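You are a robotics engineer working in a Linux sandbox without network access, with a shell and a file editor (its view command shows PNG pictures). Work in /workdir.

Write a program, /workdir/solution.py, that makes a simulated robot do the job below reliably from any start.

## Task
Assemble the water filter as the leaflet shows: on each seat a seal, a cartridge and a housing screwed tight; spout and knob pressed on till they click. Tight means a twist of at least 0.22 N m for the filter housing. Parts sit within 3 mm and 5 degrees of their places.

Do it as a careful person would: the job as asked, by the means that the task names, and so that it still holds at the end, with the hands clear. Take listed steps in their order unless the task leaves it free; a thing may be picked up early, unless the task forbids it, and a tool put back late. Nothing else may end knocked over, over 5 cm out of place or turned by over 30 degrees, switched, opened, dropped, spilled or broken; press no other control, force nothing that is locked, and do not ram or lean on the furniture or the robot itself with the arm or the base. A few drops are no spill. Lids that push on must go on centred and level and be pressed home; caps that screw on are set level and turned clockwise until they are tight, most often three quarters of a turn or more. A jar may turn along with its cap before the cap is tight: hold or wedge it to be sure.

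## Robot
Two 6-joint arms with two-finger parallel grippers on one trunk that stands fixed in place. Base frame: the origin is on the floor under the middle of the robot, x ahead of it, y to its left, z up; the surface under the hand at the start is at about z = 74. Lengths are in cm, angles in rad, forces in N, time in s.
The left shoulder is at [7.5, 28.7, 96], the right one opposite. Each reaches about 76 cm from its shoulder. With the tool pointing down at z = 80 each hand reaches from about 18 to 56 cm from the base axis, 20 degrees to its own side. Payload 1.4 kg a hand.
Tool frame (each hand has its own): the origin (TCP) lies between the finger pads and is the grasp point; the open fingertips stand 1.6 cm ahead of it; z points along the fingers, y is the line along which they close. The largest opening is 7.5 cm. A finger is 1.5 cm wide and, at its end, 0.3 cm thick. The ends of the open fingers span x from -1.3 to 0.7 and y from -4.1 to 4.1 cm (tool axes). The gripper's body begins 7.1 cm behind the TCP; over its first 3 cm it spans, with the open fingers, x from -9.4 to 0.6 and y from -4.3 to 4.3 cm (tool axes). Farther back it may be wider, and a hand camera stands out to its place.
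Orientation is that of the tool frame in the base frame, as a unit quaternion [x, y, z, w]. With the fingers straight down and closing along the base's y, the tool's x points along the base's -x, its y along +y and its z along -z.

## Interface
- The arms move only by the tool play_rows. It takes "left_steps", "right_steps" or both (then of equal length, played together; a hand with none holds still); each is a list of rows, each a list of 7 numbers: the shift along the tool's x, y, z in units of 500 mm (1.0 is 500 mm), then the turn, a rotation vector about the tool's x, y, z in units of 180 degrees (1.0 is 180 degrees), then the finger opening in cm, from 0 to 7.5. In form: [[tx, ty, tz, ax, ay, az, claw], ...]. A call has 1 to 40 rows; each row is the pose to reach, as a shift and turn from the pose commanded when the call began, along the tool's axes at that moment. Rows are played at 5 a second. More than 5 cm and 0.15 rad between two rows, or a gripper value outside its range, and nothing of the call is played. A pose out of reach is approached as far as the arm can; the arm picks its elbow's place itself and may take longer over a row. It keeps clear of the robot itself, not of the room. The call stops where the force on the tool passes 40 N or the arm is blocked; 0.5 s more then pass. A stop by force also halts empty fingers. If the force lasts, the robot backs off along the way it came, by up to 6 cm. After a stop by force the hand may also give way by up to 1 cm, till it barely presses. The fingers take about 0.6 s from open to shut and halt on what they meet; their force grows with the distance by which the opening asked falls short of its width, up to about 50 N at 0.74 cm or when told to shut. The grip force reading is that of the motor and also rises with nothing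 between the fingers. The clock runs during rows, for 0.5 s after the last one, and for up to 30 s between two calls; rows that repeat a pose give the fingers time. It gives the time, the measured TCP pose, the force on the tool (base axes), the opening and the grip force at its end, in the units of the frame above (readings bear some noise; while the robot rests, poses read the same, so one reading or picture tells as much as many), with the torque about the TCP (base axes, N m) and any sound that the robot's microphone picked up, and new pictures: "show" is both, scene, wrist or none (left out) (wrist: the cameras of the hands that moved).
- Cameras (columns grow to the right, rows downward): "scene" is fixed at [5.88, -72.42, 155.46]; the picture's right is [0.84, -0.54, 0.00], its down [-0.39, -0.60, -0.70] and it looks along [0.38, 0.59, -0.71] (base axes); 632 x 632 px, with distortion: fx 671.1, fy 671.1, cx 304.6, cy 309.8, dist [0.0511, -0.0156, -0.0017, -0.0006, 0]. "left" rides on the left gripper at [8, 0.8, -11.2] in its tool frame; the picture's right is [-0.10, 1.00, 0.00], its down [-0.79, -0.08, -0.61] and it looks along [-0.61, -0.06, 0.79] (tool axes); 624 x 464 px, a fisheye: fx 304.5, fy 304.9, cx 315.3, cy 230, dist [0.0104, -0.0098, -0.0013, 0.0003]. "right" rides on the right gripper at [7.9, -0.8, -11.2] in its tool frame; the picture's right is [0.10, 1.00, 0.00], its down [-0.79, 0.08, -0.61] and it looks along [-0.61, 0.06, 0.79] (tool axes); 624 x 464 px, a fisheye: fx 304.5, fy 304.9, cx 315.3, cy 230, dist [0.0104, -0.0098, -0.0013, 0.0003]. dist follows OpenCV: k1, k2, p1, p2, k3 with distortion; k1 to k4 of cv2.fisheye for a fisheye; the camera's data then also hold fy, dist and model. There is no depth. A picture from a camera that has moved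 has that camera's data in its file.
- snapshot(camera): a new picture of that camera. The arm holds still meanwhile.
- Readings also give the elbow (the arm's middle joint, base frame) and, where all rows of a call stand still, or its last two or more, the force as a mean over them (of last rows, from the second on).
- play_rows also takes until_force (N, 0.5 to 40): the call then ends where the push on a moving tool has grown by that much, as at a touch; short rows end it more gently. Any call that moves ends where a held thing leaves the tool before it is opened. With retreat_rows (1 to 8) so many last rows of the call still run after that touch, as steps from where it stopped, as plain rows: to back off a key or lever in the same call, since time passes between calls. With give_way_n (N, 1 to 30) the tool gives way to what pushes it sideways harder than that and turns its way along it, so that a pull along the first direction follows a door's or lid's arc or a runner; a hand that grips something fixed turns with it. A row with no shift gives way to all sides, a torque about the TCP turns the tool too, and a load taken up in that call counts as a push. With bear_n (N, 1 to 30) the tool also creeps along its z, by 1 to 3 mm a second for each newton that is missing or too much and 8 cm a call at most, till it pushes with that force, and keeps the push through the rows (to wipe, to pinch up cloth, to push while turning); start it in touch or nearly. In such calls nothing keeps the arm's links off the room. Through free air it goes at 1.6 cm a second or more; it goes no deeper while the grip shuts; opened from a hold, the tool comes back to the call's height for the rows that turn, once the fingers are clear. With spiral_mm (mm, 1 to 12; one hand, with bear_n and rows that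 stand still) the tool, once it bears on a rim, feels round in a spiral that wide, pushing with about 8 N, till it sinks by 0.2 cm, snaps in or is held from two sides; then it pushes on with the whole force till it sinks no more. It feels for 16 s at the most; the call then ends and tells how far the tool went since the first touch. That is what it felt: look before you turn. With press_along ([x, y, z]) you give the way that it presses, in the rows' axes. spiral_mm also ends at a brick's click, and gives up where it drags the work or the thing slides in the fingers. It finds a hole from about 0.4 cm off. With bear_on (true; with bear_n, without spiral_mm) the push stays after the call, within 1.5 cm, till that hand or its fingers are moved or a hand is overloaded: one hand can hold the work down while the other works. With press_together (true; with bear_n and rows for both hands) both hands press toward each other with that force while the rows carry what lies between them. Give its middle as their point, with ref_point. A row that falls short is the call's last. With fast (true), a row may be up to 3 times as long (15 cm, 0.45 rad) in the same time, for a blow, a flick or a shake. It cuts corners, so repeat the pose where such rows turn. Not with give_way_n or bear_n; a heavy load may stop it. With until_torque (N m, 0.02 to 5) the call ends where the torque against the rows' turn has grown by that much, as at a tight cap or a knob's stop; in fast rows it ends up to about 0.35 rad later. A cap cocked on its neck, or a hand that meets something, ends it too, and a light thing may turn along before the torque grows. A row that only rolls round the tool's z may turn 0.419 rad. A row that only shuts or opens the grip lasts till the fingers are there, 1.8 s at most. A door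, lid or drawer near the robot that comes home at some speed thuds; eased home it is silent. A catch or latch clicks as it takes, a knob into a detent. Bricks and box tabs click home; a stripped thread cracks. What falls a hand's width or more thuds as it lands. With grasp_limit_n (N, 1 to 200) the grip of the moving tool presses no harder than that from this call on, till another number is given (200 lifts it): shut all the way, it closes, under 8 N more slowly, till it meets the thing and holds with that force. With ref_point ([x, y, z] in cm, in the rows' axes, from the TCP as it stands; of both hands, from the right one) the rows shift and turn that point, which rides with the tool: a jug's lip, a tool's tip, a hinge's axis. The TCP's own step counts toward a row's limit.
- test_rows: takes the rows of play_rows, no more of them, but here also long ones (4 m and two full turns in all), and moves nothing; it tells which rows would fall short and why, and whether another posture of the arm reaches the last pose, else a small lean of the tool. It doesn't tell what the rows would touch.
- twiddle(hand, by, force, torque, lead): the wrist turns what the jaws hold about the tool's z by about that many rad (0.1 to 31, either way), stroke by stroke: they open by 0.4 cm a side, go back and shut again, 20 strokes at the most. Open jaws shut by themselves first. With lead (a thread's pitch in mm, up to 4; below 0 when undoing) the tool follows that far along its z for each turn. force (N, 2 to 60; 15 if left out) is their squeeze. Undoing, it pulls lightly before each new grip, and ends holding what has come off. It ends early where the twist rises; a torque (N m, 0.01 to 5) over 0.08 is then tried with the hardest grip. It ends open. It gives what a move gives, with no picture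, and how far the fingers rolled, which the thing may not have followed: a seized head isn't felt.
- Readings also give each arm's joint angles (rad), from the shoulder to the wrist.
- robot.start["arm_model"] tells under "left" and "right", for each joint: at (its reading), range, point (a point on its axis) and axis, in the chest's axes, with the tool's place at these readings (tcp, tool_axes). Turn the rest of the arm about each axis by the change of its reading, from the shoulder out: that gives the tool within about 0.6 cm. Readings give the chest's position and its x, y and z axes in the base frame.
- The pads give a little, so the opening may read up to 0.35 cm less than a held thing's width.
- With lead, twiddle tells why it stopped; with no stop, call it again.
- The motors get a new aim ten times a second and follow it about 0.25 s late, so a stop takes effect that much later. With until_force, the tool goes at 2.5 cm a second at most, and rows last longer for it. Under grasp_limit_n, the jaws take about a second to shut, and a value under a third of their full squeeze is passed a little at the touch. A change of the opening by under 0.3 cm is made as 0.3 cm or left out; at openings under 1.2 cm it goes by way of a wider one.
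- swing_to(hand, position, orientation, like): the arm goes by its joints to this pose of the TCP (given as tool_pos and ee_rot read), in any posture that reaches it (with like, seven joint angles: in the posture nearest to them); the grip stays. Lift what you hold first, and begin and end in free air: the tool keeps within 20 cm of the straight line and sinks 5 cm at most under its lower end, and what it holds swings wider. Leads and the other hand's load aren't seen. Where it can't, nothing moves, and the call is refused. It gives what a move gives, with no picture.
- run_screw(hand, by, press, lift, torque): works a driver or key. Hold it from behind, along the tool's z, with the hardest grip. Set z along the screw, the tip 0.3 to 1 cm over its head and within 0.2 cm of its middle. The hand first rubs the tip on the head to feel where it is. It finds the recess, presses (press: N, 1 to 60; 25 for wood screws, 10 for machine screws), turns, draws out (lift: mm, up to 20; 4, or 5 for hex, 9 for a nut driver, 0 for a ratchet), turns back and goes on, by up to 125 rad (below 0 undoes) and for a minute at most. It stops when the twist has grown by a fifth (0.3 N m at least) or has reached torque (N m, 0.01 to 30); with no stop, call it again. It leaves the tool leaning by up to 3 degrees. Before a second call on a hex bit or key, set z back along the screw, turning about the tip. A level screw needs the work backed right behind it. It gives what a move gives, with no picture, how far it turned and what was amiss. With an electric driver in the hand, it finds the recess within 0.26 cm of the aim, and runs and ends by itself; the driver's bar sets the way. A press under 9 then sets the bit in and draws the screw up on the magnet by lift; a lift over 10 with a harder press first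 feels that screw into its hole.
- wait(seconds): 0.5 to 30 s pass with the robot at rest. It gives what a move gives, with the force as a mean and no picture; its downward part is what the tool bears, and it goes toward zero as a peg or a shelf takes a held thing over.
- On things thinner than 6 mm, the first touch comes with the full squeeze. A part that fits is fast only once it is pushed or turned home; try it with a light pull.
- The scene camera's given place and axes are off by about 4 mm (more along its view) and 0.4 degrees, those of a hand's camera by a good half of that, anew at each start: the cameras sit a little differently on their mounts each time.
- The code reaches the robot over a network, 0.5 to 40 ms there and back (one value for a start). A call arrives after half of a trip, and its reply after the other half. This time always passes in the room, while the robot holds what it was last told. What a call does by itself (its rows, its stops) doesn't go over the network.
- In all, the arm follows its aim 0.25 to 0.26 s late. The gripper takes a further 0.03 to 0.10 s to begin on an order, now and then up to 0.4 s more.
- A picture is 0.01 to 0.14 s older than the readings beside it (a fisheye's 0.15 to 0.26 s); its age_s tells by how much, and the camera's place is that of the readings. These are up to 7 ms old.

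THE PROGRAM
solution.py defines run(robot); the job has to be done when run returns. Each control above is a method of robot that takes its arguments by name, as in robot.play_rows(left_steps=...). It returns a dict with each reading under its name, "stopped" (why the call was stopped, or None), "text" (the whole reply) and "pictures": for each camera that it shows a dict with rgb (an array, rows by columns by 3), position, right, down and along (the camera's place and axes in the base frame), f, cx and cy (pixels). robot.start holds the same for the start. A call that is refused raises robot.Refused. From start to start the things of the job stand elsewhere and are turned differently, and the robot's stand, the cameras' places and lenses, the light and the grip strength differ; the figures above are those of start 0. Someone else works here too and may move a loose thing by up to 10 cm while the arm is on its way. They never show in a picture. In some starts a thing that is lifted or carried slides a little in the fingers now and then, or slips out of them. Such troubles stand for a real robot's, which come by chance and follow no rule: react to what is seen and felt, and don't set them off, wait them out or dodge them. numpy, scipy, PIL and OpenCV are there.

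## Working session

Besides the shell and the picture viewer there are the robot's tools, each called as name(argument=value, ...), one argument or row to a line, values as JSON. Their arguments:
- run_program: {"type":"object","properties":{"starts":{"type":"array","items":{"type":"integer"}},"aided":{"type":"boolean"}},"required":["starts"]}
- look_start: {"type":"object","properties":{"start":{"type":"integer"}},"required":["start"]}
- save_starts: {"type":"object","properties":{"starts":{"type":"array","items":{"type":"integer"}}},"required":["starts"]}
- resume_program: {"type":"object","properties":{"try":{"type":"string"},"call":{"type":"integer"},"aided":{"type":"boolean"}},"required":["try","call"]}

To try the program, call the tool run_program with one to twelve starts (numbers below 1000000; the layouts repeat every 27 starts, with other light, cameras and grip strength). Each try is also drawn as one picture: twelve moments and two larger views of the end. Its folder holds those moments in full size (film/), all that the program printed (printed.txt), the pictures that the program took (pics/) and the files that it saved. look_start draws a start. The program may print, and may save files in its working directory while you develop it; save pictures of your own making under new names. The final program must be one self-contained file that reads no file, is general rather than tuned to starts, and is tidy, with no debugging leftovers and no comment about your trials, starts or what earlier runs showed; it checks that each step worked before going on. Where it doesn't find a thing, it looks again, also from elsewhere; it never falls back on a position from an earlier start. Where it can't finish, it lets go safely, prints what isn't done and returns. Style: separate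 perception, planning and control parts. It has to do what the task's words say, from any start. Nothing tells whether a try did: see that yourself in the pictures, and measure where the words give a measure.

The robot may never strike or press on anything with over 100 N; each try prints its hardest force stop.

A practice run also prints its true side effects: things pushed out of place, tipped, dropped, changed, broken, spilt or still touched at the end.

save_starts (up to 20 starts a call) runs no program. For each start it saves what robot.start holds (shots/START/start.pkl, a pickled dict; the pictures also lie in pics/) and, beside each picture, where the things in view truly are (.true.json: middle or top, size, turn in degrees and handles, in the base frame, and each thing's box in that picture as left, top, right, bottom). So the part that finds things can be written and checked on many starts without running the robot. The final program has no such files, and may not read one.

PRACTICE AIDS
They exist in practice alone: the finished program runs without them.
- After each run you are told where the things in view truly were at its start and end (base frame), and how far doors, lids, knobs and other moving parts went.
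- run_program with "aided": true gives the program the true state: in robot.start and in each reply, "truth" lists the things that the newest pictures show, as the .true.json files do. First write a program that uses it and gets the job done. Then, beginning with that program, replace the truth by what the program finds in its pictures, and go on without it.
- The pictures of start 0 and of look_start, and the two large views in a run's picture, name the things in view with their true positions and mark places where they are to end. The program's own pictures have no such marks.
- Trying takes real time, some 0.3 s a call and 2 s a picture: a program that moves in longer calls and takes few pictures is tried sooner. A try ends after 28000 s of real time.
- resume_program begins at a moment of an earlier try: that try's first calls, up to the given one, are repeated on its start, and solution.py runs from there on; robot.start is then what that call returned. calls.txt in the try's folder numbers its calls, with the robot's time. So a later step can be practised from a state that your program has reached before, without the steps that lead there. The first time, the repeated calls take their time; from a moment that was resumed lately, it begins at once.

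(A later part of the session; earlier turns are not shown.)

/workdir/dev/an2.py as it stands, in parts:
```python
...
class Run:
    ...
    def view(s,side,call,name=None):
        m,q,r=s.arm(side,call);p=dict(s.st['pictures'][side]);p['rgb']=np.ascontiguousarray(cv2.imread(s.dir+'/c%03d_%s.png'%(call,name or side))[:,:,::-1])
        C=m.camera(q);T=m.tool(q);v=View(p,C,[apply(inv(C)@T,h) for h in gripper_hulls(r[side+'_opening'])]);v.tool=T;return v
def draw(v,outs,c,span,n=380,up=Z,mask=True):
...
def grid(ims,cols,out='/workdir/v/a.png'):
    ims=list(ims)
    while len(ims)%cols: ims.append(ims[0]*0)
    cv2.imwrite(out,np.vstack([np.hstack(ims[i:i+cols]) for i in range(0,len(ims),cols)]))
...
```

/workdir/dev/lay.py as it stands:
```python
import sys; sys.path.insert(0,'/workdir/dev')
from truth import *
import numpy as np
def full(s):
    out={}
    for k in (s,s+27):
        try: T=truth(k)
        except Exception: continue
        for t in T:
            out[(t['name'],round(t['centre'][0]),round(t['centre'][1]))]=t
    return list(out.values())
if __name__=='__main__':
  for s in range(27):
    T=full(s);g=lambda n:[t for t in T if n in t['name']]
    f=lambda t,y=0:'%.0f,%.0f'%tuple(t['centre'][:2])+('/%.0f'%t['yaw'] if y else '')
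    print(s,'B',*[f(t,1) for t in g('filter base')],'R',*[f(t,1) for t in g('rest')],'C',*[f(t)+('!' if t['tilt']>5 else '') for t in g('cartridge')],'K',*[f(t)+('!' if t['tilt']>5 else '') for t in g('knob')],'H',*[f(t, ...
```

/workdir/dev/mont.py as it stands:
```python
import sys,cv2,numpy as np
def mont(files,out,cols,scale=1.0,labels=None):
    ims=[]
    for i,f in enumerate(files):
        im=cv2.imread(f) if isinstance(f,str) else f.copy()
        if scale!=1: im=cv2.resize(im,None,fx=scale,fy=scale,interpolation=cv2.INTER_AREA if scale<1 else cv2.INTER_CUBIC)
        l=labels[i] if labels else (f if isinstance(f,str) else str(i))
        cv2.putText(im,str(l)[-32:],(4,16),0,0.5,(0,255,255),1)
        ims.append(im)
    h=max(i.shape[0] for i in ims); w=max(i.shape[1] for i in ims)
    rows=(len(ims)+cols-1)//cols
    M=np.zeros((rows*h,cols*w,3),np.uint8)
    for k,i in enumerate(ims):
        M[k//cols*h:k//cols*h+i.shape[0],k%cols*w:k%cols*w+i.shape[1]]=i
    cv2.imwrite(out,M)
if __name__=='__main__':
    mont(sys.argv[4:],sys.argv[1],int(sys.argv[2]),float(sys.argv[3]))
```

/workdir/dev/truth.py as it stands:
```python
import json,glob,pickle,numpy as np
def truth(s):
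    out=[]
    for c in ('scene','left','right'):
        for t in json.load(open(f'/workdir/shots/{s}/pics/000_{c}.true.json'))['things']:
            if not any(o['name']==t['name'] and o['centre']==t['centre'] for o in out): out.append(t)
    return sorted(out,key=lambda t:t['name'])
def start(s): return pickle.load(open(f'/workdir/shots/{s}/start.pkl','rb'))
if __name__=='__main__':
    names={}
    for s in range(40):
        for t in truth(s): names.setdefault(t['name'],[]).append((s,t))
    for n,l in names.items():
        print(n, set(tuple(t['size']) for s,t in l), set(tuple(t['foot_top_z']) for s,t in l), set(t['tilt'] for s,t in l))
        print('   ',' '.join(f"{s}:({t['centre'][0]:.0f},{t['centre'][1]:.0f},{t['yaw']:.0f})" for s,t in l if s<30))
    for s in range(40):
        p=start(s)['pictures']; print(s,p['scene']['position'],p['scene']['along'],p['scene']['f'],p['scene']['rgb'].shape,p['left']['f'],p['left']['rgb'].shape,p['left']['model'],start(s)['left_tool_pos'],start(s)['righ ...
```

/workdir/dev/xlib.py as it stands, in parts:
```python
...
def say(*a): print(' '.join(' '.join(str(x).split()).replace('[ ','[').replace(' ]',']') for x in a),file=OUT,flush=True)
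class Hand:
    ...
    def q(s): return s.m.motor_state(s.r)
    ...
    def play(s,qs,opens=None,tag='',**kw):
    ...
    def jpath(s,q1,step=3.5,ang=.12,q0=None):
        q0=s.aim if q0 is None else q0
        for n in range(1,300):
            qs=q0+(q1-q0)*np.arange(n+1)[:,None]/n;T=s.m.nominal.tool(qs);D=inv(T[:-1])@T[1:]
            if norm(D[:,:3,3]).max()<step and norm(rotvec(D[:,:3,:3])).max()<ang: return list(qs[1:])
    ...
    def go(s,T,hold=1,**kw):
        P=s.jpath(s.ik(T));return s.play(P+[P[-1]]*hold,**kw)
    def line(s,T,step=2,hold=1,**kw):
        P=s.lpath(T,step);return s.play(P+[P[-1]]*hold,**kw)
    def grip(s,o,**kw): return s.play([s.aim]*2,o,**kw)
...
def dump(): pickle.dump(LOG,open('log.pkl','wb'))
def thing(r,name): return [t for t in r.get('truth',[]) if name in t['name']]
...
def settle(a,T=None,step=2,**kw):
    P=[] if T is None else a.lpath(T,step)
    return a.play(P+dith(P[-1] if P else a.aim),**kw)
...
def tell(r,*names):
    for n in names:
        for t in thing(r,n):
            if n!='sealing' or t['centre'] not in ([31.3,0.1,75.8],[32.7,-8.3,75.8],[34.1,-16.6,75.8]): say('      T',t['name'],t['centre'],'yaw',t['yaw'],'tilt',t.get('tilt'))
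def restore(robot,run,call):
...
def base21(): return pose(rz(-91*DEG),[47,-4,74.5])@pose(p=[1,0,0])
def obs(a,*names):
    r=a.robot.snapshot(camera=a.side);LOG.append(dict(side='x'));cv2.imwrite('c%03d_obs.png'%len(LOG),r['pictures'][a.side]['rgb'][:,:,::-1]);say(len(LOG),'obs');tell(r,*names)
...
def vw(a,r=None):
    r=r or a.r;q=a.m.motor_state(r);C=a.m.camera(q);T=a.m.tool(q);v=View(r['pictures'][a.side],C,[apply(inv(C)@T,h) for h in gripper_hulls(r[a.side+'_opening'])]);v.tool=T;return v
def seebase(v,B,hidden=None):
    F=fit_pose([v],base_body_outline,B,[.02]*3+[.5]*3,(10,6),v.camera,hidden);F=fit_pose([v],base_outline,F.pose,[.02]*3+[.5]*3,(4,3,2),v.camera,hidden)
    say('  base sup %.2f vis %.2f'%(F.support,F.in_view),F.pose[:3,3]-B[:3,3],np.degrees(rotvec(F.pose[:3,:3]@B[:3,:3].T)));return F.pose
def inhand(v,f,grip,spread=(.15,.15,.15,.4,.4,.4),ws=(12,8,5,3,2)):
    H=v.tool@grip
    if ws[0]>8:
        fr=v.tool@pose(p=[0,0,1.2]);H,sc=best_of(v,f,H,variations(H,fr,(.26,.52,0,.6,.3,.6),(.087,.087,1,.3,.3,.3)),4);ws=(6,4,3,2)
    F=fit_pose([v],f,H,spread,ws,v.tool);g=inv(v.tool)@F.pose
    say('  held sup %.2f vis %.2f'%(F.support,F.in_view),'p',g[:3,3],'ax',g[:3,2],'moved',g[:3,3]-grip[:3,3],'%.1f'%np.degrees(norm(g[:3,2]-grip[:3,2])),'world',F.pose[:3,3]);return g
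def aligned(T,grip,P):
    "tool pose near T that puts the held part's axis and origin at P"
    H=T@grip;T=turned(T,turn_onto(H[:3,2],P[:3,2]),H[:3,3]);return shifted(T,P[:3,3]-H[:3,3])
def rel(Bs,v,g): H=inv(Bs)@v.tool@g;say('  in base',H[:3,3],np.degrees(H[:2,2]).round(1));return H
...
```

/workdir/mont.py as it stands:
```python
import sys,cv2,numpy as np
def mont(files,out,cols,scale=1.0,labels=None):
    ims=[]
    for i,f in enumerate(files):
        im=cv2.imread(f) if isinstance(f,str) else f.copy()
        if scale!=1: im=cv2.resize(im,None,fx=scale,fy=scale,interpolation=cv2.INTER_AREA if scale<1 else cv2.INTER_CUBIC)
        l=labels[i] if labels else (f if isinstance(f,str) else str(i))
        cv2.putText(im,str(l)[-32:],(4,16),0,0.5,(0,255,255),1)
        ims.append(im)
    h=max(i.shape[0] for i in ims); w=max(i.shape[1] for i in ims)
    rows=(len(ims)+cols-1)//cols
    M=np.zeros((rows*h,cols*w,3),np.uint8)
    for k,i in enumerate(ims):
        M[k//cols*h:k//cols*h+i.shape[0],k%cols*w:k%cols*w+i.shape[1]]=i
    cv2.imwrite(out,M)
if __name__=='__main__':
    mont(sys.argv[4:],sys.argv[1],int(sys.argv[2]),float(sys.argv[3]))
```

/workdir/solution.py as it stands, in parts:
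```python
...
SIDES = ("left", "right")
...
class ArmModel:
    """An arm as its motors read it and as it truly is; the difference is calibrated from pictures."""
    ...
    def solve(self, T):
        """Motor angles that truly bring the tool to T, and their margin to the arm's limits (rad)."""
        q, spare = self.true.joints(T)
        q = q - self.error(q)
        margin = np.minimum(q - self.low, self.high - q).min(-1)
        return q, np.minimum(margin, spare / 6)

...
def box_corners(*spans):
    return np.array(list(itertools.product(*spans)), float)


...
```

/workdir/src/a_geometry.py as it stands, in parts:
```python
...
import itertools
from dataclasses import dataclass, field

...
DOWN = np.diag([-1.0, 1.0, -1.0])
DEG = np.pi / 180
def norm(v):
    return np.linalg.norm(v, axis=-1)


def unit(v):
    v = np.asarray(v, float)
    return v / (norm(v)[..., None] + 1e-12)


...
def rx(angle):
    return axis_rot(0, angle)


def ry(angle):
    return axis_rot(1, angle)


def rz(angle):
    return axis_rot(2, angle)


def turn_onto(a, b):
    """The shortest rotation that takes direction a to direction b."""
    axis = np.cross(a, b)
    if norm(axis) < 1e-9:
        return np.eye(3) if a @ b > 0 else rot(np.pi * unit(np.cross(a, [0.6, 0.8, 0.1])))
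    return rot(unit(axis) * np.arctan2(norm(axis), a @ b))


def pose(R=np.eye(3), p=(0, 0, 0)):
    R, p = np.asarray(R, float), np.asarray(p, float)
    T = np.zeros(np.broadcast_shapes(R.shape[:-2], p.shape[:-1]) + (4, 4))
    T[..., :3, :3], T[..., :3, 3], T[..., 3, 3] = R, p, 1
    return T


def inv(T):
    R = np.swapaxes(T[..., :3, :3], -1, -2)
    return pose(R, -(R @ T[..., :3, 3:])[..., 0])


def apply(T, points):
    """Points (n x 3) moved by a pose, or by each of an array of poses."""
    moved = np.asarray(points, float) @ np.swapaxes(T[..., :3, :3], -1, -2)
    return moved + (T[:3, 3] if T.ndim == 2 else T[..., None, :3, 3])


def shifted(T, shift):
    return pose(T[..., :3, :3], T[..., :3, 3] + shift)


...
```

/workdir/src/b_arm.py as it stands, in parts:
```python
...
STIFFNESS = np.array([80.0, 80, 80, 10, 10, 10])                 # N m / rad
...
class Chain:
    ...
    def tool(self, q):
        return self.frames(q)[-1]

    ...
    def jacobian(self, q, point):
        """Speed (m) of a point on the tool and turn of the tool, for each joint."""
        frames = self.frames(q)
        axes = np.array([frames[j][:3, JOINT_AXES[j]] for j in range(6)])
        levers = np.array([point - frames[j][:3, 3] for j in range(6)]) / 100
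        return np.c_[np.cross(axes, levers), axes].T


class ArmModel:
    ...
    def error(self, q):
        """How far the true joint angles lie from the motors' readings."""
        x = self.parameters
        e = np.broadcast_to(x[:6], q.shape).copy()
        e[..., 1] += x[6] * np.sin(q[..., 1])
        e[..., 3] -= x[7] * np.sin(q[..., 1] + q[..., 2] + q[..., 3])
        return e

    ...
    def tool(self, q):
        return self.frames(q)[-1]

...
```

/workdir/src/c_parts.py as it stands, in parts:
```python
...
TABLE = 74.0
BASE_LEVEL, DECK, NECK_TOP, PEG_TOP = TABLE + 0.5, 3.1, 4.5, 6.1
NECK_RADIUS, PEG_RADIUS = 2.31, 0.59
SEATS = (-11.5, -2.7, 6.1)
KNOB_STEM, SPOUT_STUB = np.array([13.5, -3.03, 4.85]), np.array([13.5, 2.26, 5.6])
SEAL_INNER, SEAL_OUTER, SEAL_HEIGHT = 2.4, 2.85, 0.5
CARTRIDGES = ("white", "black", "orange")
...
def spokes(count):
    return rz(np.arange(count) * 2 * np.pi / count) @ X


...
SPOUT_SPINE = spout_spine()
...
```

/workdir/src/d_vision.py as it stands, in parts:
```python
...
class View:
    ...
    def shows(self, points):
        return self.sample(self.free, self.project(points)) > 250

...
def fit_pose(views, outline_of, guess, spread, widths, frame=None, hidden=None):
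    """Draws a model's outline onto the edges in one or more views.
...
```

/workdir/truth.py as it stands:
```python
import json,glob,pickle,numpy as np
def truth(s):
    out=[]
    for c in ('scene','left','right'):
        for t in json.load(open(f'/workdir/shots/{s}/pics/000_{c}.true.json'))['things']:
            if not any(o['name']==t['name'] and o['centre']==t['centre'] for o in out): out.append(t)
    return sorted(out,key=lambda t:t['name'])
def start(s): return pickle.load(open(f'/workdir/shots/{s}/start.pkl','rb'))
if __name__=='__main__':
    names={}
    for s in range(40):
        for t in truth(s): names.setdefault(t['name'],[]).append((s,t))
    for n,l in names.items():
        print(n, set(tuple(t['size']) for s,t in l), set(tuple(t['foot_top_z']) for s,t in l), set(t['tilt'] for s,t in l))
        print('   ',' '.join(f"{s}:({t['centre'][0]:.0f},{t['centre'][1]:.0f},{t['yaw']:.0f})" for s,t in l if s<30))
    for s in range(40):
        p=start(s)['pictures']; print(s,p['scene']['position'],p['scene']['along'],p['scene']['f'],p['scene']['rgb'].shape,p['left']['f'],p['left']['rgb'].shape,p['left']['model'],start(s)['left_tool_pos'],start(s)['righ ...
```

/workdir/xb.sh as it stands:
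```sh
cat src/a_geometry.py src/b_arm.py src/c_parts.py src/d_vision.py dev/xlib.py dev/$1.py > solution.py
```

```bash
cd /workdir && ls runs/014_start21 | head -60 | tr '\n' ' '; ls runs/012_start21 | tr '\n' ' '; python3 mont.py v/a.png 2 1.0 $(ls runs/014_start21/c*_obs.png | head -2)
```

```text
c045_left.png c046_left.png c048_left.png c051_left.png c054_left.png c055_left.png c056_left.png c058_left.png c061_left.png c064_left.png c067_left.png c068_left.png c069_obs.png c070_left.png c071_obs.png c078_left.png c079_obs.png calls.txt film film.png log.pkl out.txt pics printed.txt solution.py c016_left.png c017_left.png c018_left.png c019_left.png c021_right.png c022_right.png c023_right.png c024_right.png c025_right.png c026_right.png c027_right.png calls.txt film film.png log.pkl out.txt pics printed.txt solution.py 
```

View /workdir/v/a.png

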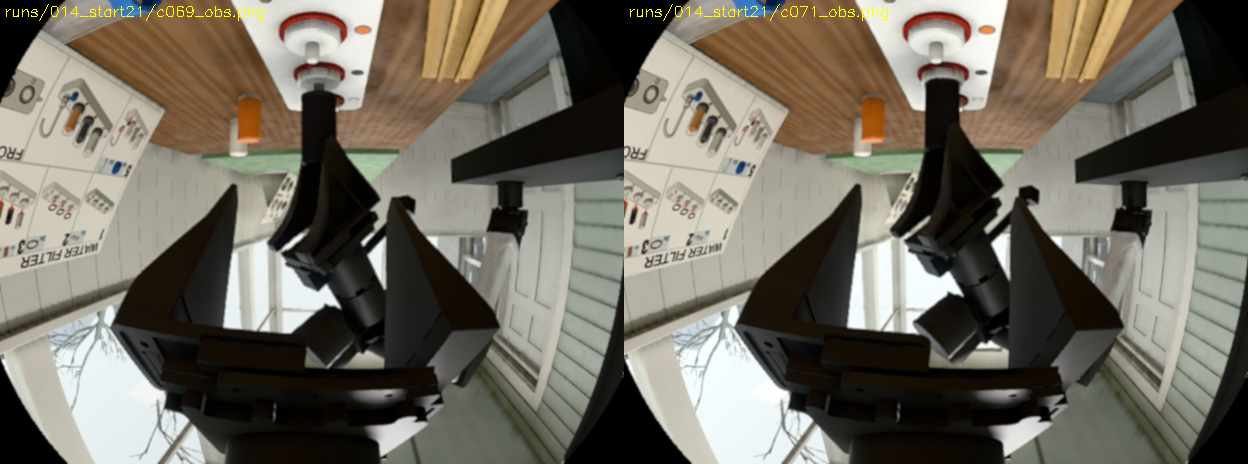

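```bash
cd /workdir && cat > dev/hv.py <<'E'
exec(open('/workdir/dev/an2.py').read())
R=Run('012_start21');ims=[]
for side,calls in (('left',(16,17,18,19)),('right',(21,22,23,24,25,26,27))):
    for c in calls:
        v=R.view(side,c);print(c,R.L[c-1]['tag'],v.eye)
v=R.view('left',16)
def best(p):
    c=[]
    for side,calls in (('left',(16,17,18,19)),('right',(21,22,23,24,25,26,27))):
        for k in calls:
            v=R.view(side,k)
            if v.shows(np.array([p]))[0]: c.append((norm(v.eye-p),k,v))
    c.sort(key=lambda x:x[0]);return [x[2] for x in c[:2]]
for p,s in (([49.2,34.9,75],5),([36.2-3,-41.3+6,75],8),([44.7,-17.5,78],9),([31.8,-28.5,76.8],14)):
    for v in best(np.array(p)): ims.append(draw(v,[],p,s,330,X,False))
grid(ims,4)
E
python3 dev/hv.py
```

```text
16 look [30.31 34.37 91.7 ]
17 look [37.94 20.81 90.58]
18 look [45.53 18.09 89.49]
19 look [47.6  21.73 99.11]
21 look [ 31.85 -40.92  97.62]
22 look [ 28.62 -28.32  92.61]
23 look [ 25.41 -29.99  95.13]
24 look [ 32.32 -39.88  95.07]
25 look [ 44.08 -26.15  92.05]
26 look [ 48.69 -17.4   93.31]
27 look [ 31.02 -20.84  89.59]
```

View /workdir/v/a.png

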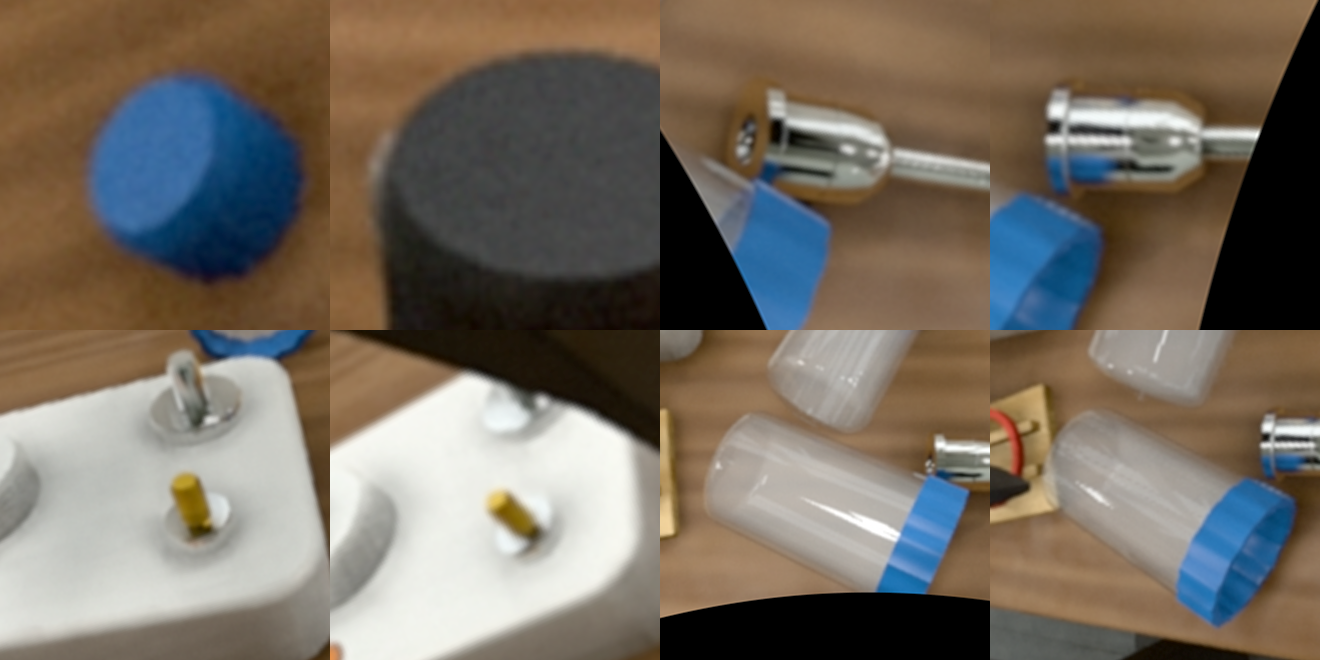

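```bash
cd /workdir
cat > src/c2_kinds.py <<'E'


@dataclass
class Solid:
    """An upright box with rounded upright edges, or only its wall. A cylinder is one, too."""
    frame: np.ndarray
    half: np.ndarray
    corner: float = 0.0
    wall: float = 0.0

    def moved(self, T):
        return Solid(T @ self.frame, self.half, self.corner, self.wall)

    def distance(self, points):
        p = abs((points - self.frame[:3, 3]) @ self.frame[:3, :3]) - self.half
        x, y, z = p[..., 0] + self.corner, p[..., 1] + self.corner, p[..., 2]
        side = np.hypot(np.maximum(x, 0), np.maximum(y, 0)) + np.minimum(np.maximum(x, y), 0) - self.corner
        if self.wall:
            side = abs(side + self.wall / 2) - self.wall / 2
        return np.hypot(np.maximum(side, 0), np.maximum(z, 0)) + np.minimum(np.maximum(side, z), 0)


def box(x, y, z, corner=0.0):
    spans = np.array([x, y, z], float)
    return Solid(pose(p=spans.mean(1)), np.ptp(spans, axis=1) / 2, corner)


def cylinder(radius, low, high, centre=0 * X, wall=0.0):
    middle = [centre[0], centre[1], (low + high) / 2]
    return Solid(pose(p=middle), np.array([radius, radius, (high - low) / 2]), radius, wall)


def rod(radius, a, b):
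    return cylinder(radius, 0, norm(b - a)).moved(pose(turn_onto(Z, unit(b - a)), a))


def balls(radius, points):
    points = np.asarray(points, float).reshape(-1, 3)
    return np.c_[points, np.full(len(points), radius)]


def column(radius, low, high):
    """Balls that fill a cylinder."""
    size = min(radius / 2, (high - low) / 2)
    heights = np.linspace(low + size, high - size, 1 + int((high - low) / size / 2))
    return balls(size, (radius - size) * spokes(8) + heights[:, None, None] * Z)


@dataclass
class Grasps:
    """Ways to hold a part: the tool's pose in the part's frame, the openings and a price for each."""
    poses: np.ndarray
    width: np.ndarray
    opening: np.ndarray
    price: np.ndarray

    def __getitem__(self, keep):
        return Grasps(self.poses[keep], self.width[keep], self.opening[keep], self.price[keep])


def grasps(rows):
    return Grasps(*map(np.array, zip(*rows)))


def across(height, lean, depth, turn=0):
    """The tool's pose when it leans by an angle and its fingertips reach past a point on the axis."""
    return pose(rz(turn * DEG) @ ry(-lean * DEG) @ DOWN, height * Z) @ pose(p=(depth - 1.6) * Z)


def pinch(lean, side, below):
    """The tool's pose at a seal's wall, with the lower corner of the fingertips below its underside."""
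    corner = [0.3 * np.sign(lean), side * 2.68, -below]
    return pose(ry(-lean * DEG) @ DOWN, corner) @ pose(p=[-0.65 * np.sign(lean), 0, -1.6])


LEANS = (-135, -120, -105, -90, -75, -60, -45, -30, -15, 0, 10, 20, 30, 38, 45, 52, 60, 68, 75, 82, 90, 105, 120, 135)


@dataclass
class Kind:
    """All that is known of a sort of thing."""
    name: str
    outline: object
    solids: list
    balls: np.ndarray = None
    grasps: Grasps = None
    rests: tuple = ()         # its poses at rest on a level surface at height 0
    squeeze: float = 30.0
    round: bool = True

    @property
    def centre(self):
        return (self.balls[:, :3].min(0) + self.balls[:, :3].max(0)) / 2


def lying(radius, length):
    return pose(ry(np.pi / 2), [-length / 2, 0, radius])


def cartridge(colour):
    return Kind(colour + " cartridge", partial(cartridge_outline, colour), [cylinder(1.9, 0, 7.5)], column(1.9, 0, 7.5),
                grasps((across(height, lean, 1.2), 3.7, 5.6, 0.2 * (height < 6) + abs(lean) / 150)
                       for height in (6, 4.5) for lean in LEANS),
                (pose(), lying(1.9, 7.5)))


SEAL = Kind("seal", seal_outline, [cylinder(SEAL_OUTER, 0, SEAL_HEIGHT, wall=SEAL_OUTER - SEAL_INNER)],
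            balls(0.3, 2.63 * spokes(16) + 0.25 * Z),
            grasps((pinch(lean, side, below), 0.47, 1.3, abs(lean - 10) / 100 + (below < 0))
                   for lean in (-10, 10, 20, 30, 38, 45, 52, 58) for side in (1, -1) for below in (0.35, -0.08)),
            (pose(),), squeeze=12)
HOUSING = Kind("housing", housing_outline, [cylinder(2.75, 0, 10), cylinder(2.9, 0, 1.6)], column(2.85, 0, 10),
               grasps((across(height, lean, 1.3), 5.3, opening, abs(height - 7) / 15 + (opening < 7) / 4)
                      for height in (8.2, 6.5, 4.5) for lean in LEANS for opening in (7.3, 6.2)),
               (lying(2.8, 10), pose()))
KNOB = Kind("knob", knob_outline, [cylinder(1.38, 0, 1.9)], column(1.38, 0, 1.9),
            grasps((across(1.15, lean, 0.55), 2.65, 4.6, abs(lean - 10) / 100) for lean in LEANS + (150, 165, 180)),
            (pose(), pose(rx(np.pi), 1.9 * Z), lying(1.38, 1.9)), squeeze=40)
SPOUT = Kind("spout", spout_outline,
             [cylinder(1.28, 0, 0.5), cylinder(1.03, 0, 3.7)]
             + [rod(0.4, a, b) for a, b in itertools.pairwise(SPOUT_SPINE[0][[0, 14, 18, 22, 26, 30, 32]] - 0.2 * Z)],
             np.vstack([balls(1.2, np.array([[1.0], [2.6]]) * Z), balls(0.5, SPOUT_SPINE[0][::2])]),
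             grasps((across(2.0, lean, 0.6, turn), 1.95, 3.8, abs(abs(lean) - 50) / 100)
                    for lean in LEANS if abs(lean) >= 38 for turn in (0, 180)),
             tuple(pose(p=[-8, -3 * side, 1.2]) @ pose(ry(93.5 * DEG) @ rz(side * np.pi / 2)) for side in (1, -1)),
             squeeze=200, round=False)
BASE = Kind("filter base", base_outline,
            [box((-16.5, 16.5), (-5.5, 5.5), (-0.5, DECK), 1.87), rod(0.8, np.array([-18.5, 0, 1.5]), 1.5 * Z),
             cylinder(0.4, DECK, KNOB_STEM[2], KNOB_STEM), cylinder(0.5, DECK, SPOUT_STUB[2], SPOUT_STUB)]
            + [cylinder(radius, DECK, top, x * X) for x in SEATS
               for radius, top in ((NECK_RADIUS, NECK_TOP), (PEG_RADIUS, PEG_TOP))])
SEAL_REST = Kind("seal rest", None, [box((-12.5, 12.5), (-3.5, 3.5), (0, 1))]
                 + [box((-12.5, 12.5), (0.95 * side, 1.48 * side), (0, 1.6)) for side in (1, -1)])
HOLDER = Kind("spout holder", None, [box((-6, 6), (-3.5, 3.5), (0, 1)), cylinder(0.5, 0, 3, -3 * X)])
FURNITURE = [box((-100, 200), (-200, 200), (0, TABLE)), box((-50, 16.5), (-45, 45), (0, 88.5))]


@dataclass(eq=False)
class Thing:
    kind: Kind
    pose: np.ndarray
    fixed: bool = False       # it has its place on the filter base

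    @property
    def centre(self):
        return apply(self.pose, self.kind.centre)

    @property
    def solids(self):
        return [solid.moved(self.pose) for solid in self.kind.solids]
E
cat > src/e_plan.py <<'E'


# ======================================================================================
# Planning
# ======================================================================================

def finger_balls():
    """Balls that fill one finger: centre, radius and the room that each should have."""
    rows = []
    for z, near, far, thick, count in ((1.45, 0.5, -0.5, 0.3, 3), (0.7, 0.55, -1.1, 0.42, 3), (0, 0.6, -1.6, 0.55, 4),
                                       (-0.7, 0.65, -2.0, 0.65, 4), (-1.4, 0.65, -2.4, 0.75, 4),
                                       (-2.4, 0.6, -3.1, 1.15, 4), (-3.6, 0.5, -4.1, 1.6, 4),
                                       (-4.8, 0.3, -5.6, 2.0, 4), (-6, 0.1, -7.8, 2.4, 5)):
        rows += [[x, 0.08 + thick / 2, z, thick / 2, 0.4 + 0.1 * (1.45 - z)] for x in np.linspace(near, far, count)]
    return np.array(rows)


FINGER = finger_balls()
PALM = np.vstack([balls(1.6, box_corners((-7.8, -4.4, -0.9), (-3, 0, 3), (-8.6,))),
                  balls(3.3, box_corners((-4.4,), (0,), (-12, -16))),
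                  balls(1.0, box_corners((0, 2.2, 4.4, 6.6), (0,), (-12.4,))), balls(1.9, [8.7, 0, -11.8])])
LINKS = ((2, balls(4.0, np.linspace([6, 0, 6], [20, 0, 6], 3))), (3, balls(4.5, 0 * X)), (4, balls(3.8, [0 * X, 5 * X])))
ROUND = rz(np.arange(24) * np.pi / 12)
STANDOFF = 4.5


def arm_balls(model, q, opening):
    """Centres of the balls that fill an arm at each of many postures, their radii and the room they want."""
    frames = model.frames(q)
    half = np.broadcast_to(opening, q.shape[:-1])[..., None, None] / 2
    fingers = [apply(frames[-1], (FINGER[:, :3] + half * Y) * [1, side, 1]) for side in (1, -1)]
    others = [(frames[-1], PALM)] + [(frames[j], link) for j, link in LINKS]
    radii = np.concatenate([FINGER[:, 3]] * 2 + [link[:, 3] for _, link in others])
    room = np.r_[FINGER[:, 4], FINGER[:, 4], np.full(len(radii) - 2 * len(FINGER), 1.6)]
    return np.concatenate(fingers + [apply(T, link[:, :3]) for T, link in others], -2), radii, room


def clearance(points, radii, solids, limit=3.0):
    """How far each ball stays from the nearest solid, up to a limit."""
    flat = points.reshape(-1, 3)
    radii = np.broadcast_to(radii, points.shape[:-1]).ravel()
    least = np.full(len(flat), limit)
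    low, high = (flat.T - radii - limit).copy(), (flat.T + radii + limit).copy()
    for solid in solids:
        extent, middle = abs(solid.frame[:3, :3]) @ solid.half, solid.frame[:3, 3]
        near = np.flatnonzero(((low < (middle + extent)[:, None]) & (high > (middle - extent)[:, None])).all(0))
        least[near] = np.minimum(least[near], solid.distance(flat[near]) - radii[near])
    return least.reshape(points.shape[:-1])


def key_poses(tools, lift):
    """The poses that a grasp passes: at the part, backed off from it and lifted with it."""
    back = [tools @ pose(p=-d * Z) for d in (0, 1.2, STANDOFF)]
    return np.stack(back + [shifted(tools, lift / 2), shifted(tools, lift)], -3)


def reach_price(model, poses):
    """What it costs to work near the arm's limits; the last axis but two lists poses that go together."""
    margin = model.solve(poses)[1].min(-1)
    return np.where(margin > 0.04, (np.maximum(0.3 - margin, 0) / 0.25) ** 2, np.inf)


def room_price(model, poses, opening, solids, slack=0.0):
    """What it costs to work close to other things."""
    points, radii, room = arm_balls(model, model.solve(poses)[0], opening[:, None])
    share = np.minimum((clearance(points, radii, solids, 1.6) + slack) / room, 1)
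    worst = share.min((-1, -2))
    return np.where(worst > 0.1, (1 - worst) ** 2 + (1 - share[:, 0]).sum(-1) / 20, np.inf)


def rate(model, kind, grasps, poses, solids, lift, slack=0.0):
    """For each grasp the best tool pose, and its price, with the part at one of these poses."""
    if kind.round:
        poses = (poses[:, None] @ pose(ROUND)).reshape(-1, 4, 4)
    tools = poses @ grasps.poses[:, None]
    keys = key_poses(tools, lift)
    prices = reach_price(model, keys) + grasps.price[:, None] + 1.5 * tools[..., 2, 1] ** 2
    prices[tools[..., 2, 2] > 0] = np.inf
    if solids is not None:
        which = np.argwhere(np.isfinite(prices))
        for batch in np.array_split(which, 1 + len(which) // 150):
            g, p = batch.T
            prices[g, p] += room_price(model, keys[g, p], grasps.opening[g], solids, slack)
    return tools, prices
E
sed -i 's/^from dataclasses import dataclass, field/from dataclasses import dataclass\nfrom functools import partial/' src/a_geometry.py
mv src/c_parts.py src/c1_parts.py
echo 'cat src/a_*.py src/b_*.py src/c*.py src/d*.py src/e*.py dev/xlib.py dev/$1.py > solution.py' > xb.sh
cat > dev/tw.py <<'E'
# world from truth
KINDS={c:cartridge(c) for c in CARTRIDGES}
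def world_of(T):
    W=[]
    for t in T:
        n=t['name'];c=np.array(t['centre']);Rz=rz(t['yaw']*DEG)
        if 'filter base' in n: W.append(Thing(BASE,pose(Rz,[c[0],c[1],74.5])@pose(p=X)))
        elif 'rest' in n: W.append(Thing(SEAL_REST,pose(Rz,[c[0],c[1],74])))
        elif 'holder' in n: W.append(Thing(HOLDER,pose(Rz,[c[0],c[1],74])))
        elif 'sealing' in n: W.append(Thing(SEAL,pose(Rz,c-.23*Z)))
        elif 'knob' in n: W.append(Thing(KNOB,pose(Rz,c-.92*Z)))
        elif 'cartridge' in n: W.append(Thing(KINDS[n.split()[0]],pose(Rz,c-3.78*Z)))
        elif 'housing' in n: W.append(Thing(HOUSING,pose(Rz@ry(t['tilt']*DEG),c)@pose(p=-5*Z)))
    return W
def solids_of(W,*skip): return FURNITURE+[s for t in W if t not in skip for s in t.solids]
E
cat > dev/p1.py <<'E'
exec(open('/workdir/dev/an2.py').read());exec(open('/workdir/dev/tw.py').read())
st=start(21);M={k:ArmModel(st,k) for k in SIDES};W=world_of(truth(21));B=[t for t in W if t.kind is BASE][0].pose
def lean(G): return np.degrees(np.arctan2(G[0,2],-G[2,2]))
g=HOUSING.grasps
goal=B@pose(p=[-2.7,0,3.6]);t0=time.time()
_,pg=rate(M['right'],HOUSING,g,goal[None],solids_of(W),9.5*Z);print(time.time()-t0)
print('goal',[(round(lean(g.poses[i])),round(pg[i].min(),1)) for i in range(0,48,2) if np.isfinite(pg[i].min())])
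for t in W:
    if t.kind is HOUSING:
        t0=time.time();T,p=rate(M['right'],HOUSING,g,t.pose[None],solids_of(W),4*Z);print(t.centre,time.time()-t0)
        print([(i,int(round(lean(g.poses[i]))),round(float(p[i].min()),1),round(float(pg[i].min()),1)) for i in np.argsort(p.min(1)+np.minimum(pg.min(1),9))[:6]])
E
python3 dev/p1.py
```

```text
0.0448758602142334
goal [(-75, np.float64(0.2)), (-60, np.float64(0.1)), (-45, np.float64(0.1)), (-30, np.float64(0.1)), (-15, np.float64(0.7)), (20, np.float64(0.1)), (30, np.float64(0.1)), (38, np.float64(0.1)), (45, np.float64(0.1)), (52, np.float64(0.1)), (60, np.float64(0.1)), (68, np.float64(0.1)), (75, np.float64(0.1)), (82, np.float64(0.1))]
[ 61.9 -21.1  76.8] 0.017565011978149414
[(np.int64(92), 120, 0.1, inf), (np.int64(44), 120, 0.1, inf), (np.int64(140), 120, 0.2, inf), (np.int64(93), 120, 0.5, inf), (np.int64(45), 120, 0.6, inf), (np.int64(141), 120, 0.6, inf)]
[ 31.8 -28.5  76.8] 0.04398179054260254
[(np.int64(0), -135, inf, inf), (np.int64(1), -135, inf, inf), (np.int64(2), -120, inf, inf), (np.int64(3), -120, inf, inf), (np.int64(4), -105, inf, inf), (np.int64(5), -105, inf, inf)]
[ 40.7 -30.1  76.8] 0.02666306495666504
[(np.int64(58), -60, 0.0, 0.0), (np.int64(60), -45, 0.0, 0.0), (np.int64(10), -60, 0.1, 0.1), (np.int64(8), -75, 0.1, 0.2), (np.int64(108), -45, 0.2, 0.2), (np.int64(12), -45, 0.3, 0.1)]
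```

```bash
cd /workdir && cat dev/tw.py >> dev/xlib.py && cat >> dev/xlib.py <<'E'
def wrench(a,point):
    J=a.m.true.jacobian(a.q+a.m.error(a.q),point);return np.linalg.solve(J.T,STIFFNESS*(a.aim-a.q))
def lean(G): return np.degrees(np.arctan2(G[0,2],-G[2,2]))
def truth21():
    sys.path.insert(0,'/workdir/dev');import truth;return truth.truth(21)
E
cat > dev/x10.py <<'E'
def run(robot):
  try:
    B=base21();L,R=restore(robot,'014_start21',79);W=world_of(truth21())
    L.go(pose(DOWN,[25,45,98]))
    h=[t for t in W if t.kind is HOUSING][2];g=HOUSING.grasps[[60]];f=housing_outline
    T,p=rate(R.m,HOUSING,g,h.pose[None],solids_of(W),4*Z);G0=T[0,p[0].argmin()]
    R.go(shifted(G0,14*Z),opens=7.3);settle(R,G0@pose(p=-4.5*Z),show='wrist',tag='pre');v=vw(R)
    F=fit_pose([v],f,h.pose,[.01,.01,.1,.5,.5,.1],(12,8,5,3,2),pose(p=h.centre));say('h',F.pose[:3,3]-h.pose[:3,3],F.support);G0=F.pose@inv(h.pose)@G0
    settle(R,G0,1,tag='at',show='wrist');R.play([R.aim]*2,0,grasp_limit_n=30,tag='grip');gr=inv(R.T)@F.pose
    r=R.line(shifted(G0,5*Z),hold=2,show='wrist',tag='lift');tell(r,'housing');gr=inhand(vw(R),f,gr,ws=(8,6,4,3,2))
    R.line(shifted(G0,18*Z))
    goal=B@pose(p=[-2.7,0,3.6]);gg=grasps([(inv(gr),5.3,6.5,0)]);T,p=rate(R.m,HOUSING,gg,goal[None],solids_of(W,h),9.5*Z);T=T[0,p[0].argmin()];say('put',T[:3,2],p.min())
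    at=lambda Bs,z:aligned(T,gr,Bs@pose(p=[-2.7,0,z]))
    L.go(L.view(apply(B,[-2.7,0,7]),36,20,-75,.45))
    R.go(at(B,16));Bs=B
    for z in (13,12.6,7):
        r=settle(R,at(Bs,z),1,show='wrist',tag='above');v=vw(R);Bs=seebase(v,B);gr=inhand(v,f,gr,ws=(6,4,3,2));rel(Bs,v,gr);tell(r,'housing')
    obs(L)
    for z in (5,4.2,3.6,3.0):
        r=settle(R,at(Bs,z),.5,show='wrist',tag='down');v=vw(R);Bs=seebase(v,B);gr=inhand(v,f,gr,ws=(6,4,3,2));rel(Bs,v,gr);tell(r,'housing');say('  W',wrench(R,R.T[:3,3]))
    obs(L)
    R.play(R.jpath(R.q));R.grip(7);r=R.line(R.m.tool(R.aim)@pose(p=[0,0,-6]),show='wrist');tell(r,'housing');obs(L,'housing')
  finally: dump()
E
sh xb.sh x10 && python3 dev/fake.py 21 && grep -c UNREACH /tmp/fake/out.txt
```

```text
fake ok 51.699999999999996 19
0
```

resume_program(
  try="014_start21",
  call=79,
  aided=true,
)

```text
start 21: the program ran to its end; ended at 242 s after 22 calls; force stops 0; side effects: none; picture: runs/015_start21/film.png
truly, at the start (base frame, cm): water filter base middle [47.0, -4.0, 77.3], turned -91.0 degrees; sealing ring middle [31.3, 0.1, 75.8], turned -81.0 degrees; white sediment cartridge middle [65.9, 25.4, 77.8], turned -91.0 degrees; sealing ring middle [32.7, -8.3, 75.8], turned -81.0 degrees; black carbon cartridge middle [42.5, 34.4, 77.8], turned 146.0 degrees; sealing ring middle [34.1, -16.6, 75.8], turned -81.0 degrees; orange mineral cartridge middle [59.8, 13.4, 77.8], turned -134.0 degrees; filter housing middle [61.9, -21.1, 76.8], turned -3.0 degrees; filter housing middle [31.8, -28.5, 76.8], turned 63.0 degrees; filter housing middle [40.7, -30.1, 76.8], turned 152.0 degrees; swivel spout middle [36.2, -41.3, 75.0], turned -3.0 degrees; tap knob middle [49.2, 34.9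, 74.9], turned -170.0 degrees; seal rest middle [32.7, -8.3, 74.8], turned -81.0 degrees; spout holder middle [56.5, -34.0, 75.5], turned -90.0 degrees
truly, at the end (base frame, cm): water filter base middle [47.0, -4.0, 77.3], turned -91.0 degrees; sealing ring middle [47.1, 6.5, 77.8], turned -79.0 degrees; white sediment cartridge middle [65.9, 25.4, 77.8], turned -91.0 degrees; sealing ring middle [47.0, -2.2, 77.8], turned -83.0 degrees; black carbon cartridge middle [47.0, -2.4, 82.9], turned 94.0 degrees; sealing ring middle [46.8, -11.1, 77.8], turned -48.0 degrees; orange mineral cartridge middle [59.8, 13.4, 77.8], turned -134.0 degrees; filter housing middle [61.9, -21.1, 76.8], turned -3.0 degrees; filter housing middle [31.8, -28.5, 76.8], turned 63.0 degrees; filter housing middle [46.8, -2.8, 84.1], turned 148.0 degrees; swivel spout middle [36.2, -41.3, 75.0], turned -3.0 degrees; tap knob middle [49.2, 34.9, 74.9], turned -170.0 degrees; seal rest middle [32.6, -8.3, 74.8], turned -80.0 degrees; spout holder middle [56.5, -34.0, 75.5], turned -90.0 degrees; leaflet middle [83.2, -9.4, 87.3], turned -97.0 degrees
```

```bash
cd /workdir && cat > show.sh <<'E'
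# compact view of an experiment's log
grep -v -E "T filter housing \[(61.9|31.8)" runs/$1/out.txt | cut -c1-${2:-170}
E
sh show.sh 015_start21; cd runs/015_start21; python3 ../../mont.py ../../v/a.png 3 0.7 c083_right.png c086_right.png c092_right.png c093_obs.png c097_right.png $(ls c*obs.png | tail -1)
```

```text
80  l t193.2 20 p [25.27 44.99 98.06] dr [0.1 -0. 0.] dp [0.27 -0.01 0.06] F [0.6 0.9 0.5] [0. -0.02 -0.01] o 5.5 0.0  
81  r t198.1 22 p [39.22 -29.33 91.07] dr [-0.2 0.5 0.4] dp [0.04 -0.04 0.06] F [1. -0.9 0.] [0. 0.04 0.03] o 7.5 0.1  
82 pre r t201.4 14 p [36.33 -27.83 80.18] dr [0. 0.1 -0.] dp [-0.04 -0.02 -0.01] F [-2.2 -0.1 0.8] [-0.01 -0.03 0.03] o 7.5 0.0  
h [-0.15 -0.14 -0.] 0.4567901234567901
83 at r t204.6 13 p [39.01 -29.44 76.83] dr [0.1 0.2 0.] dp [-0.05 -0.07 -0.13] F [-1. 1.2 -2.] [0.01 -0.02 -0.03] o 7.5 0.1  
84 grip r t206.4 2 p [39.12 -29.34 76.9] dr [0.1 -0.1 0.1] dp [0.06 0.03 -0.06] F [-0.5 -0.2 -0.2] [0.01 -0.04 0.02] o 5.54 28.4  
85 lift r t207.9 5 p [38.61 -29.53 81.45] dr [-0.1 1. -0.] dp [-0.45 -0.16 -0.51] F [0.4 0.7 -3.1] [-0.02 -0.02 0.01] o 5.54 28.1  
T filter housing [40.1, -30.1, 81.3] yaw -34.0 tilt 89
held sup 0.34 vis 0.85 p [-4.82 -0.01 4.98] ax [0.7 -0. -0.71] moved [-0.2 0.05 0.15] 0.4 world [44.69 -32.86 81.27]
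86  r t210.1 8 p [38.91 -29.41 94.41] dr [-0. 0.9 0.1] dp [-0.15 -0.04 -0.55] F [0.6 -1. -2.] [0.01 -0.01 -0.02] o 5.54 28.6  
put [0.6 -0.37 -0.71] 1.8652241757589906e-05
87  l t213.6 15 p [41.92 17.27 94.83] dr [0.1 -0.1 0.3] dp [0.11 0.19 0.19] F [-0.3 0.3 0.8] [0.02 0.02 0.04] o 5.5 0.2  
88  r t219.8 28 p [46.79 -2.53 97.25] dr [0.7 0.7 -0.2] dp [-0.14 -0.24 -0.18] F [-1.4 -2.5 -1.5] [0.06 0.03 0.05] o 5.54 28.2  
89 above r t222.5 11 p [46.83 -2.35 94.13] dr [0.2 0.7 -0.] dp [-0.11 -0.06 -0.31] F [3.2 4.4 -0.7] [-0.05 0.05 -0.01] o 5.54 27.9  
base sup 0.84 vis 0.55 [0.05 0.09 0.32] [0.07 0.1 -0.28]
held sup 0.28 vis 0.86 p [-5.08 -0.18 4.88] ax [0.73 0.01 -0.68] moved [-0.26 -0.16 -0.1] 2.5 world [46.69 -2.07 87.09]
in base [-2.84 -0.42 12.27] [2.1 2.1]
T filter housing [46.8, -2.4, 92.6] yaw 148.0 tilt 1
90 above r t224.9 9 p [46.83 -2.27 94.26] dr [0.1 0.8 -0.1] dp [-0.16 -0.02 -0.2] F [-1.1 -0.7 -1.] [0.04 0. 0.01] o 5.54 28.4  
base sup 0.76 vis 0.53 [-0.01 0.14 0.25] [0.04 0.08 -0.13]
held sup 0.34 vis 0.85 p [-4.94 -0.35 5.11] ax [0.71 0.03 -0.7] moved [0.14 -0.18 0.23] 2.0 world [47.17 -2.24 87.15]
in base [-2.63 0.13 12.4] [0.1 -1.2]
T filter housing [46.9, -2.5, 92.7] yaw 148.0 tilt 2
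91 above r t228.3 14 p [46.78 -2.23 88.63] dr [-0. 0.7 0.1] dp [-0.06 -0.04 -0.24] F [-0.2 -0.9 -0.4] [-0.03 -0.04 0.04] o 5.54 28.1  
base sup 0.86 vis 0.64 [-0.04 0.13 0.27] [-0.07 0.16 -0.17]
held sup 0.63 vis 0.80 p [-4.54 -1.15 5.53] ax [0.66 0.12 -0.74] moved [0.4 -0.79 0.42] 6.3 world [47.79 -1.85 81.47]
in base [-3.03 0.77 6.7] [2.6 -5.1]
T filter housing [46.9, -2.4, 87.1] yaw 148.0 tilt 3
92 obs
93 down r t231.3 12 p [46.88 -1.94 87.] dr [0.7 -0.8 -0.1] dp [0.24 0.3 -0.] F [1.1 0.2 0.] [0.03 -0.05 0.01] o 5.54 28.1  
base sup 0.88 vis 0.69 [-0.15 0.16 0.26] [-0.18 0.37 -0.02]
held sup 0.61 vis 0.57 p [-4.77 -1.14 5.34] ax [0.68 0.12 -0.72] moved [-0.24 0.01 -0.19] 1.9 world [47.09 -1.64 79.75]
in base [-3.19 0.16 5.] [1.8 0.6]
T filter housing [46.9, -2.2, 85.5] yaw 148.0 tilt 7
W [-2.09 -3.48 0.46 0.5 -0.19 0.74]
94 down r t233.9 10 p [46.79 -1.93 85.91] dr [1.1 -0.3 0.1] dp [0.17 0.28 -0.29] F [0.4 0.8 -1.4] [0. -0.06 0.05] o 5.54 28.2  
base sup 0.89 vis 0.70 [-0.18 0.15 0.28] [-0.24 0.26 -0.04]
held sup 0.55 vis 0.55 p [-4.86 -1.19 5.26] ax [0.69 0.13 -0.71] moved [-0.09 -0.05 -0.08] 0.9 world [47.03 -1.61 78.66]
in base [-3.22 0.15 3.9] [1.9 0.4]
T filter housing [46.9, -2.2, 84.4] yaw 148.0 tilt 7
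W [0.72 3.11 1.44 -0.6 0.47 -0.96]
95 down r t236.5 10 p [46.81 -1.94 85.89] dr [1. -0.8 0.1] dp [0.23 0.28 0.26] F [-0.1 -0.2 0.7] [0.01 -0.06 0.] o 5.54 28.7  
base sup 0.88 vis 0.68 [-0.14 0.17 0.26] [-0.18 0.28 -0.06]
held sup 0.54 vis 0.86 p [-4.83 -1.08 5.3] ax [0.69 0.12 -0.71] moved [0.03 0.11 0.04] 0.7 world [47.18 -1.87 78.64]
in base [-2.96 0.27 3.89] [0.2 -0.7]
T filter housing [46.9, -2.2, 84.4] yaw 148.0 tilt 7
W [0.99 3.15 -0.26 -0.64 0.31 -0.94]
96 down r t239.1 10 p [46.95 -2.03 85.84] dr [0.4 -1.6 0.] dp [0.33 0.16 0.83] F [1.6 4.5 1.4] [0. -0.05 -0.06] o 5.54 28.5  
base sup 0.86 vis 0.68 [-0.05 0.15 0.23] [-0.04 0.15 -0.12]
held sup 0.35 vis 0.86 p [-4.87 -0.99 5.25] ax [0.7 0.11 -0.71] moved [-0.04 0.1 -0.05] 0.8 world [47.32 -1.97 78.61]
in base [-2.89 0.32 3.88] [-0.1 -0.8]
T filter housing [47.0, -2.3, 84.4] yaw 148.0 tilt 6
W [1.41 3.43 -1.62 -0.63 0.28 -0.93]
97 obs
98  r t239.9 1 p [46.98 -2.02 85.9] dr [0. -0.1 -0.] dp [0.03 0.01 0.06] F [0.8 2.2 -1.4] [0. -0.05 -0.04] o 5.54 28.4  
99  r t241.0 2 p [46.95 -1.98 85.87] dr [0.1 -0.1 -0.] dp [0. 0.05 0.03] F [0.6 1. -0.4] [-0.03 0.01 0.01] o 6.95 0.5  
100  r t242.4 4 p [43.57 0.56 89.71] dr [-0.3 0.1 0.1] dp [-0. -0.02 -0.34] F [-0.5 0.2 -1.3] [0. 0. 0.02] o 6.95 0.0  
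T filter housing [46.8, -2.8, 84.1] yaw 148.0 tilt 0
101 obs
T filter housing [46.8, -2.8, 84.1] yaw 148.0 tilt 0[ WARN:0@0.013] global loadsave.cpp:275 findDecoder imread_('c086_right.png'): can't open/read file: check file path/integrity
Traceback (most recent call last):
  File "/workdir/runs/015_start21/../../mont.py", line 17, in <module>
    mont(sys.argv[4:],sys.argv[1],int(sys.argv[2]),float(sys.argv[3]))
    ~~~~^^^^^^^^^^^^^^^^^^^^^^^^^^^^^^^^^^^^^^^^^^^^^^^^^^^^^^^^^^^^^^
  File "/workdir/runs/015_start21/../../mont.py", line 6, in mont
    if scale!=1: im=cv2.resize(im,None,fx=scale,fy=scale,interpolation=cv2.INTER_AREA if scale<1 else cv2.INTER_CUBIC)
                    ~~~~~~~~~~^^^^^^^^^^^^^^^^^^^^^^^^^^^^^^^^^^^^^^^^^^^^^^^^^^^^^^^^^^^^^^^^^^^^^^^^^^^^^^^^^^^^^^^^
cv2.error: OpenCV(4.12.0) /io/opencv/modules/imgproc/src/resize.cpp:4208: error: (-215:Assertion failed) !ssize.empty() in function 'resize'
```

View /workdir/v/a.png

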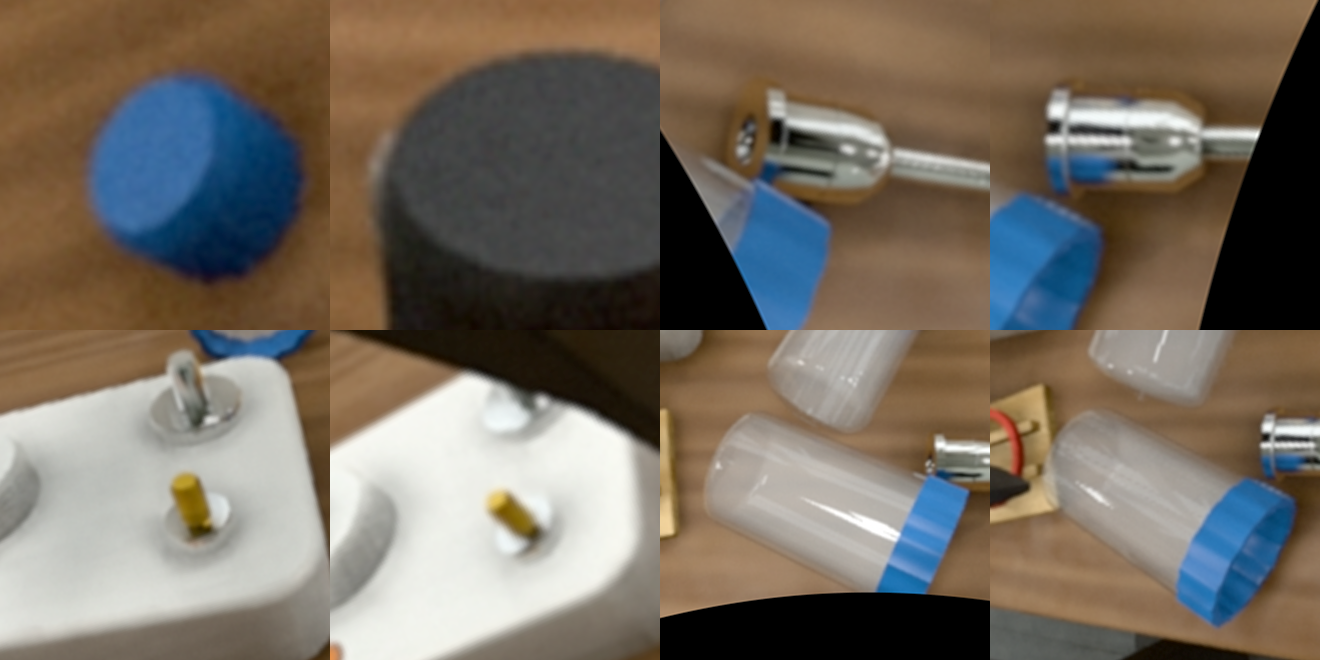

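```bash
cd /workdir/runs/015_start21; python3 ../../mont.py ../../v/a.png 3 0.7 c082_right.png c085_right.png c090_right.png c091_right.png c092_obs.png c101_obs.png
```

```text
(no output)
```

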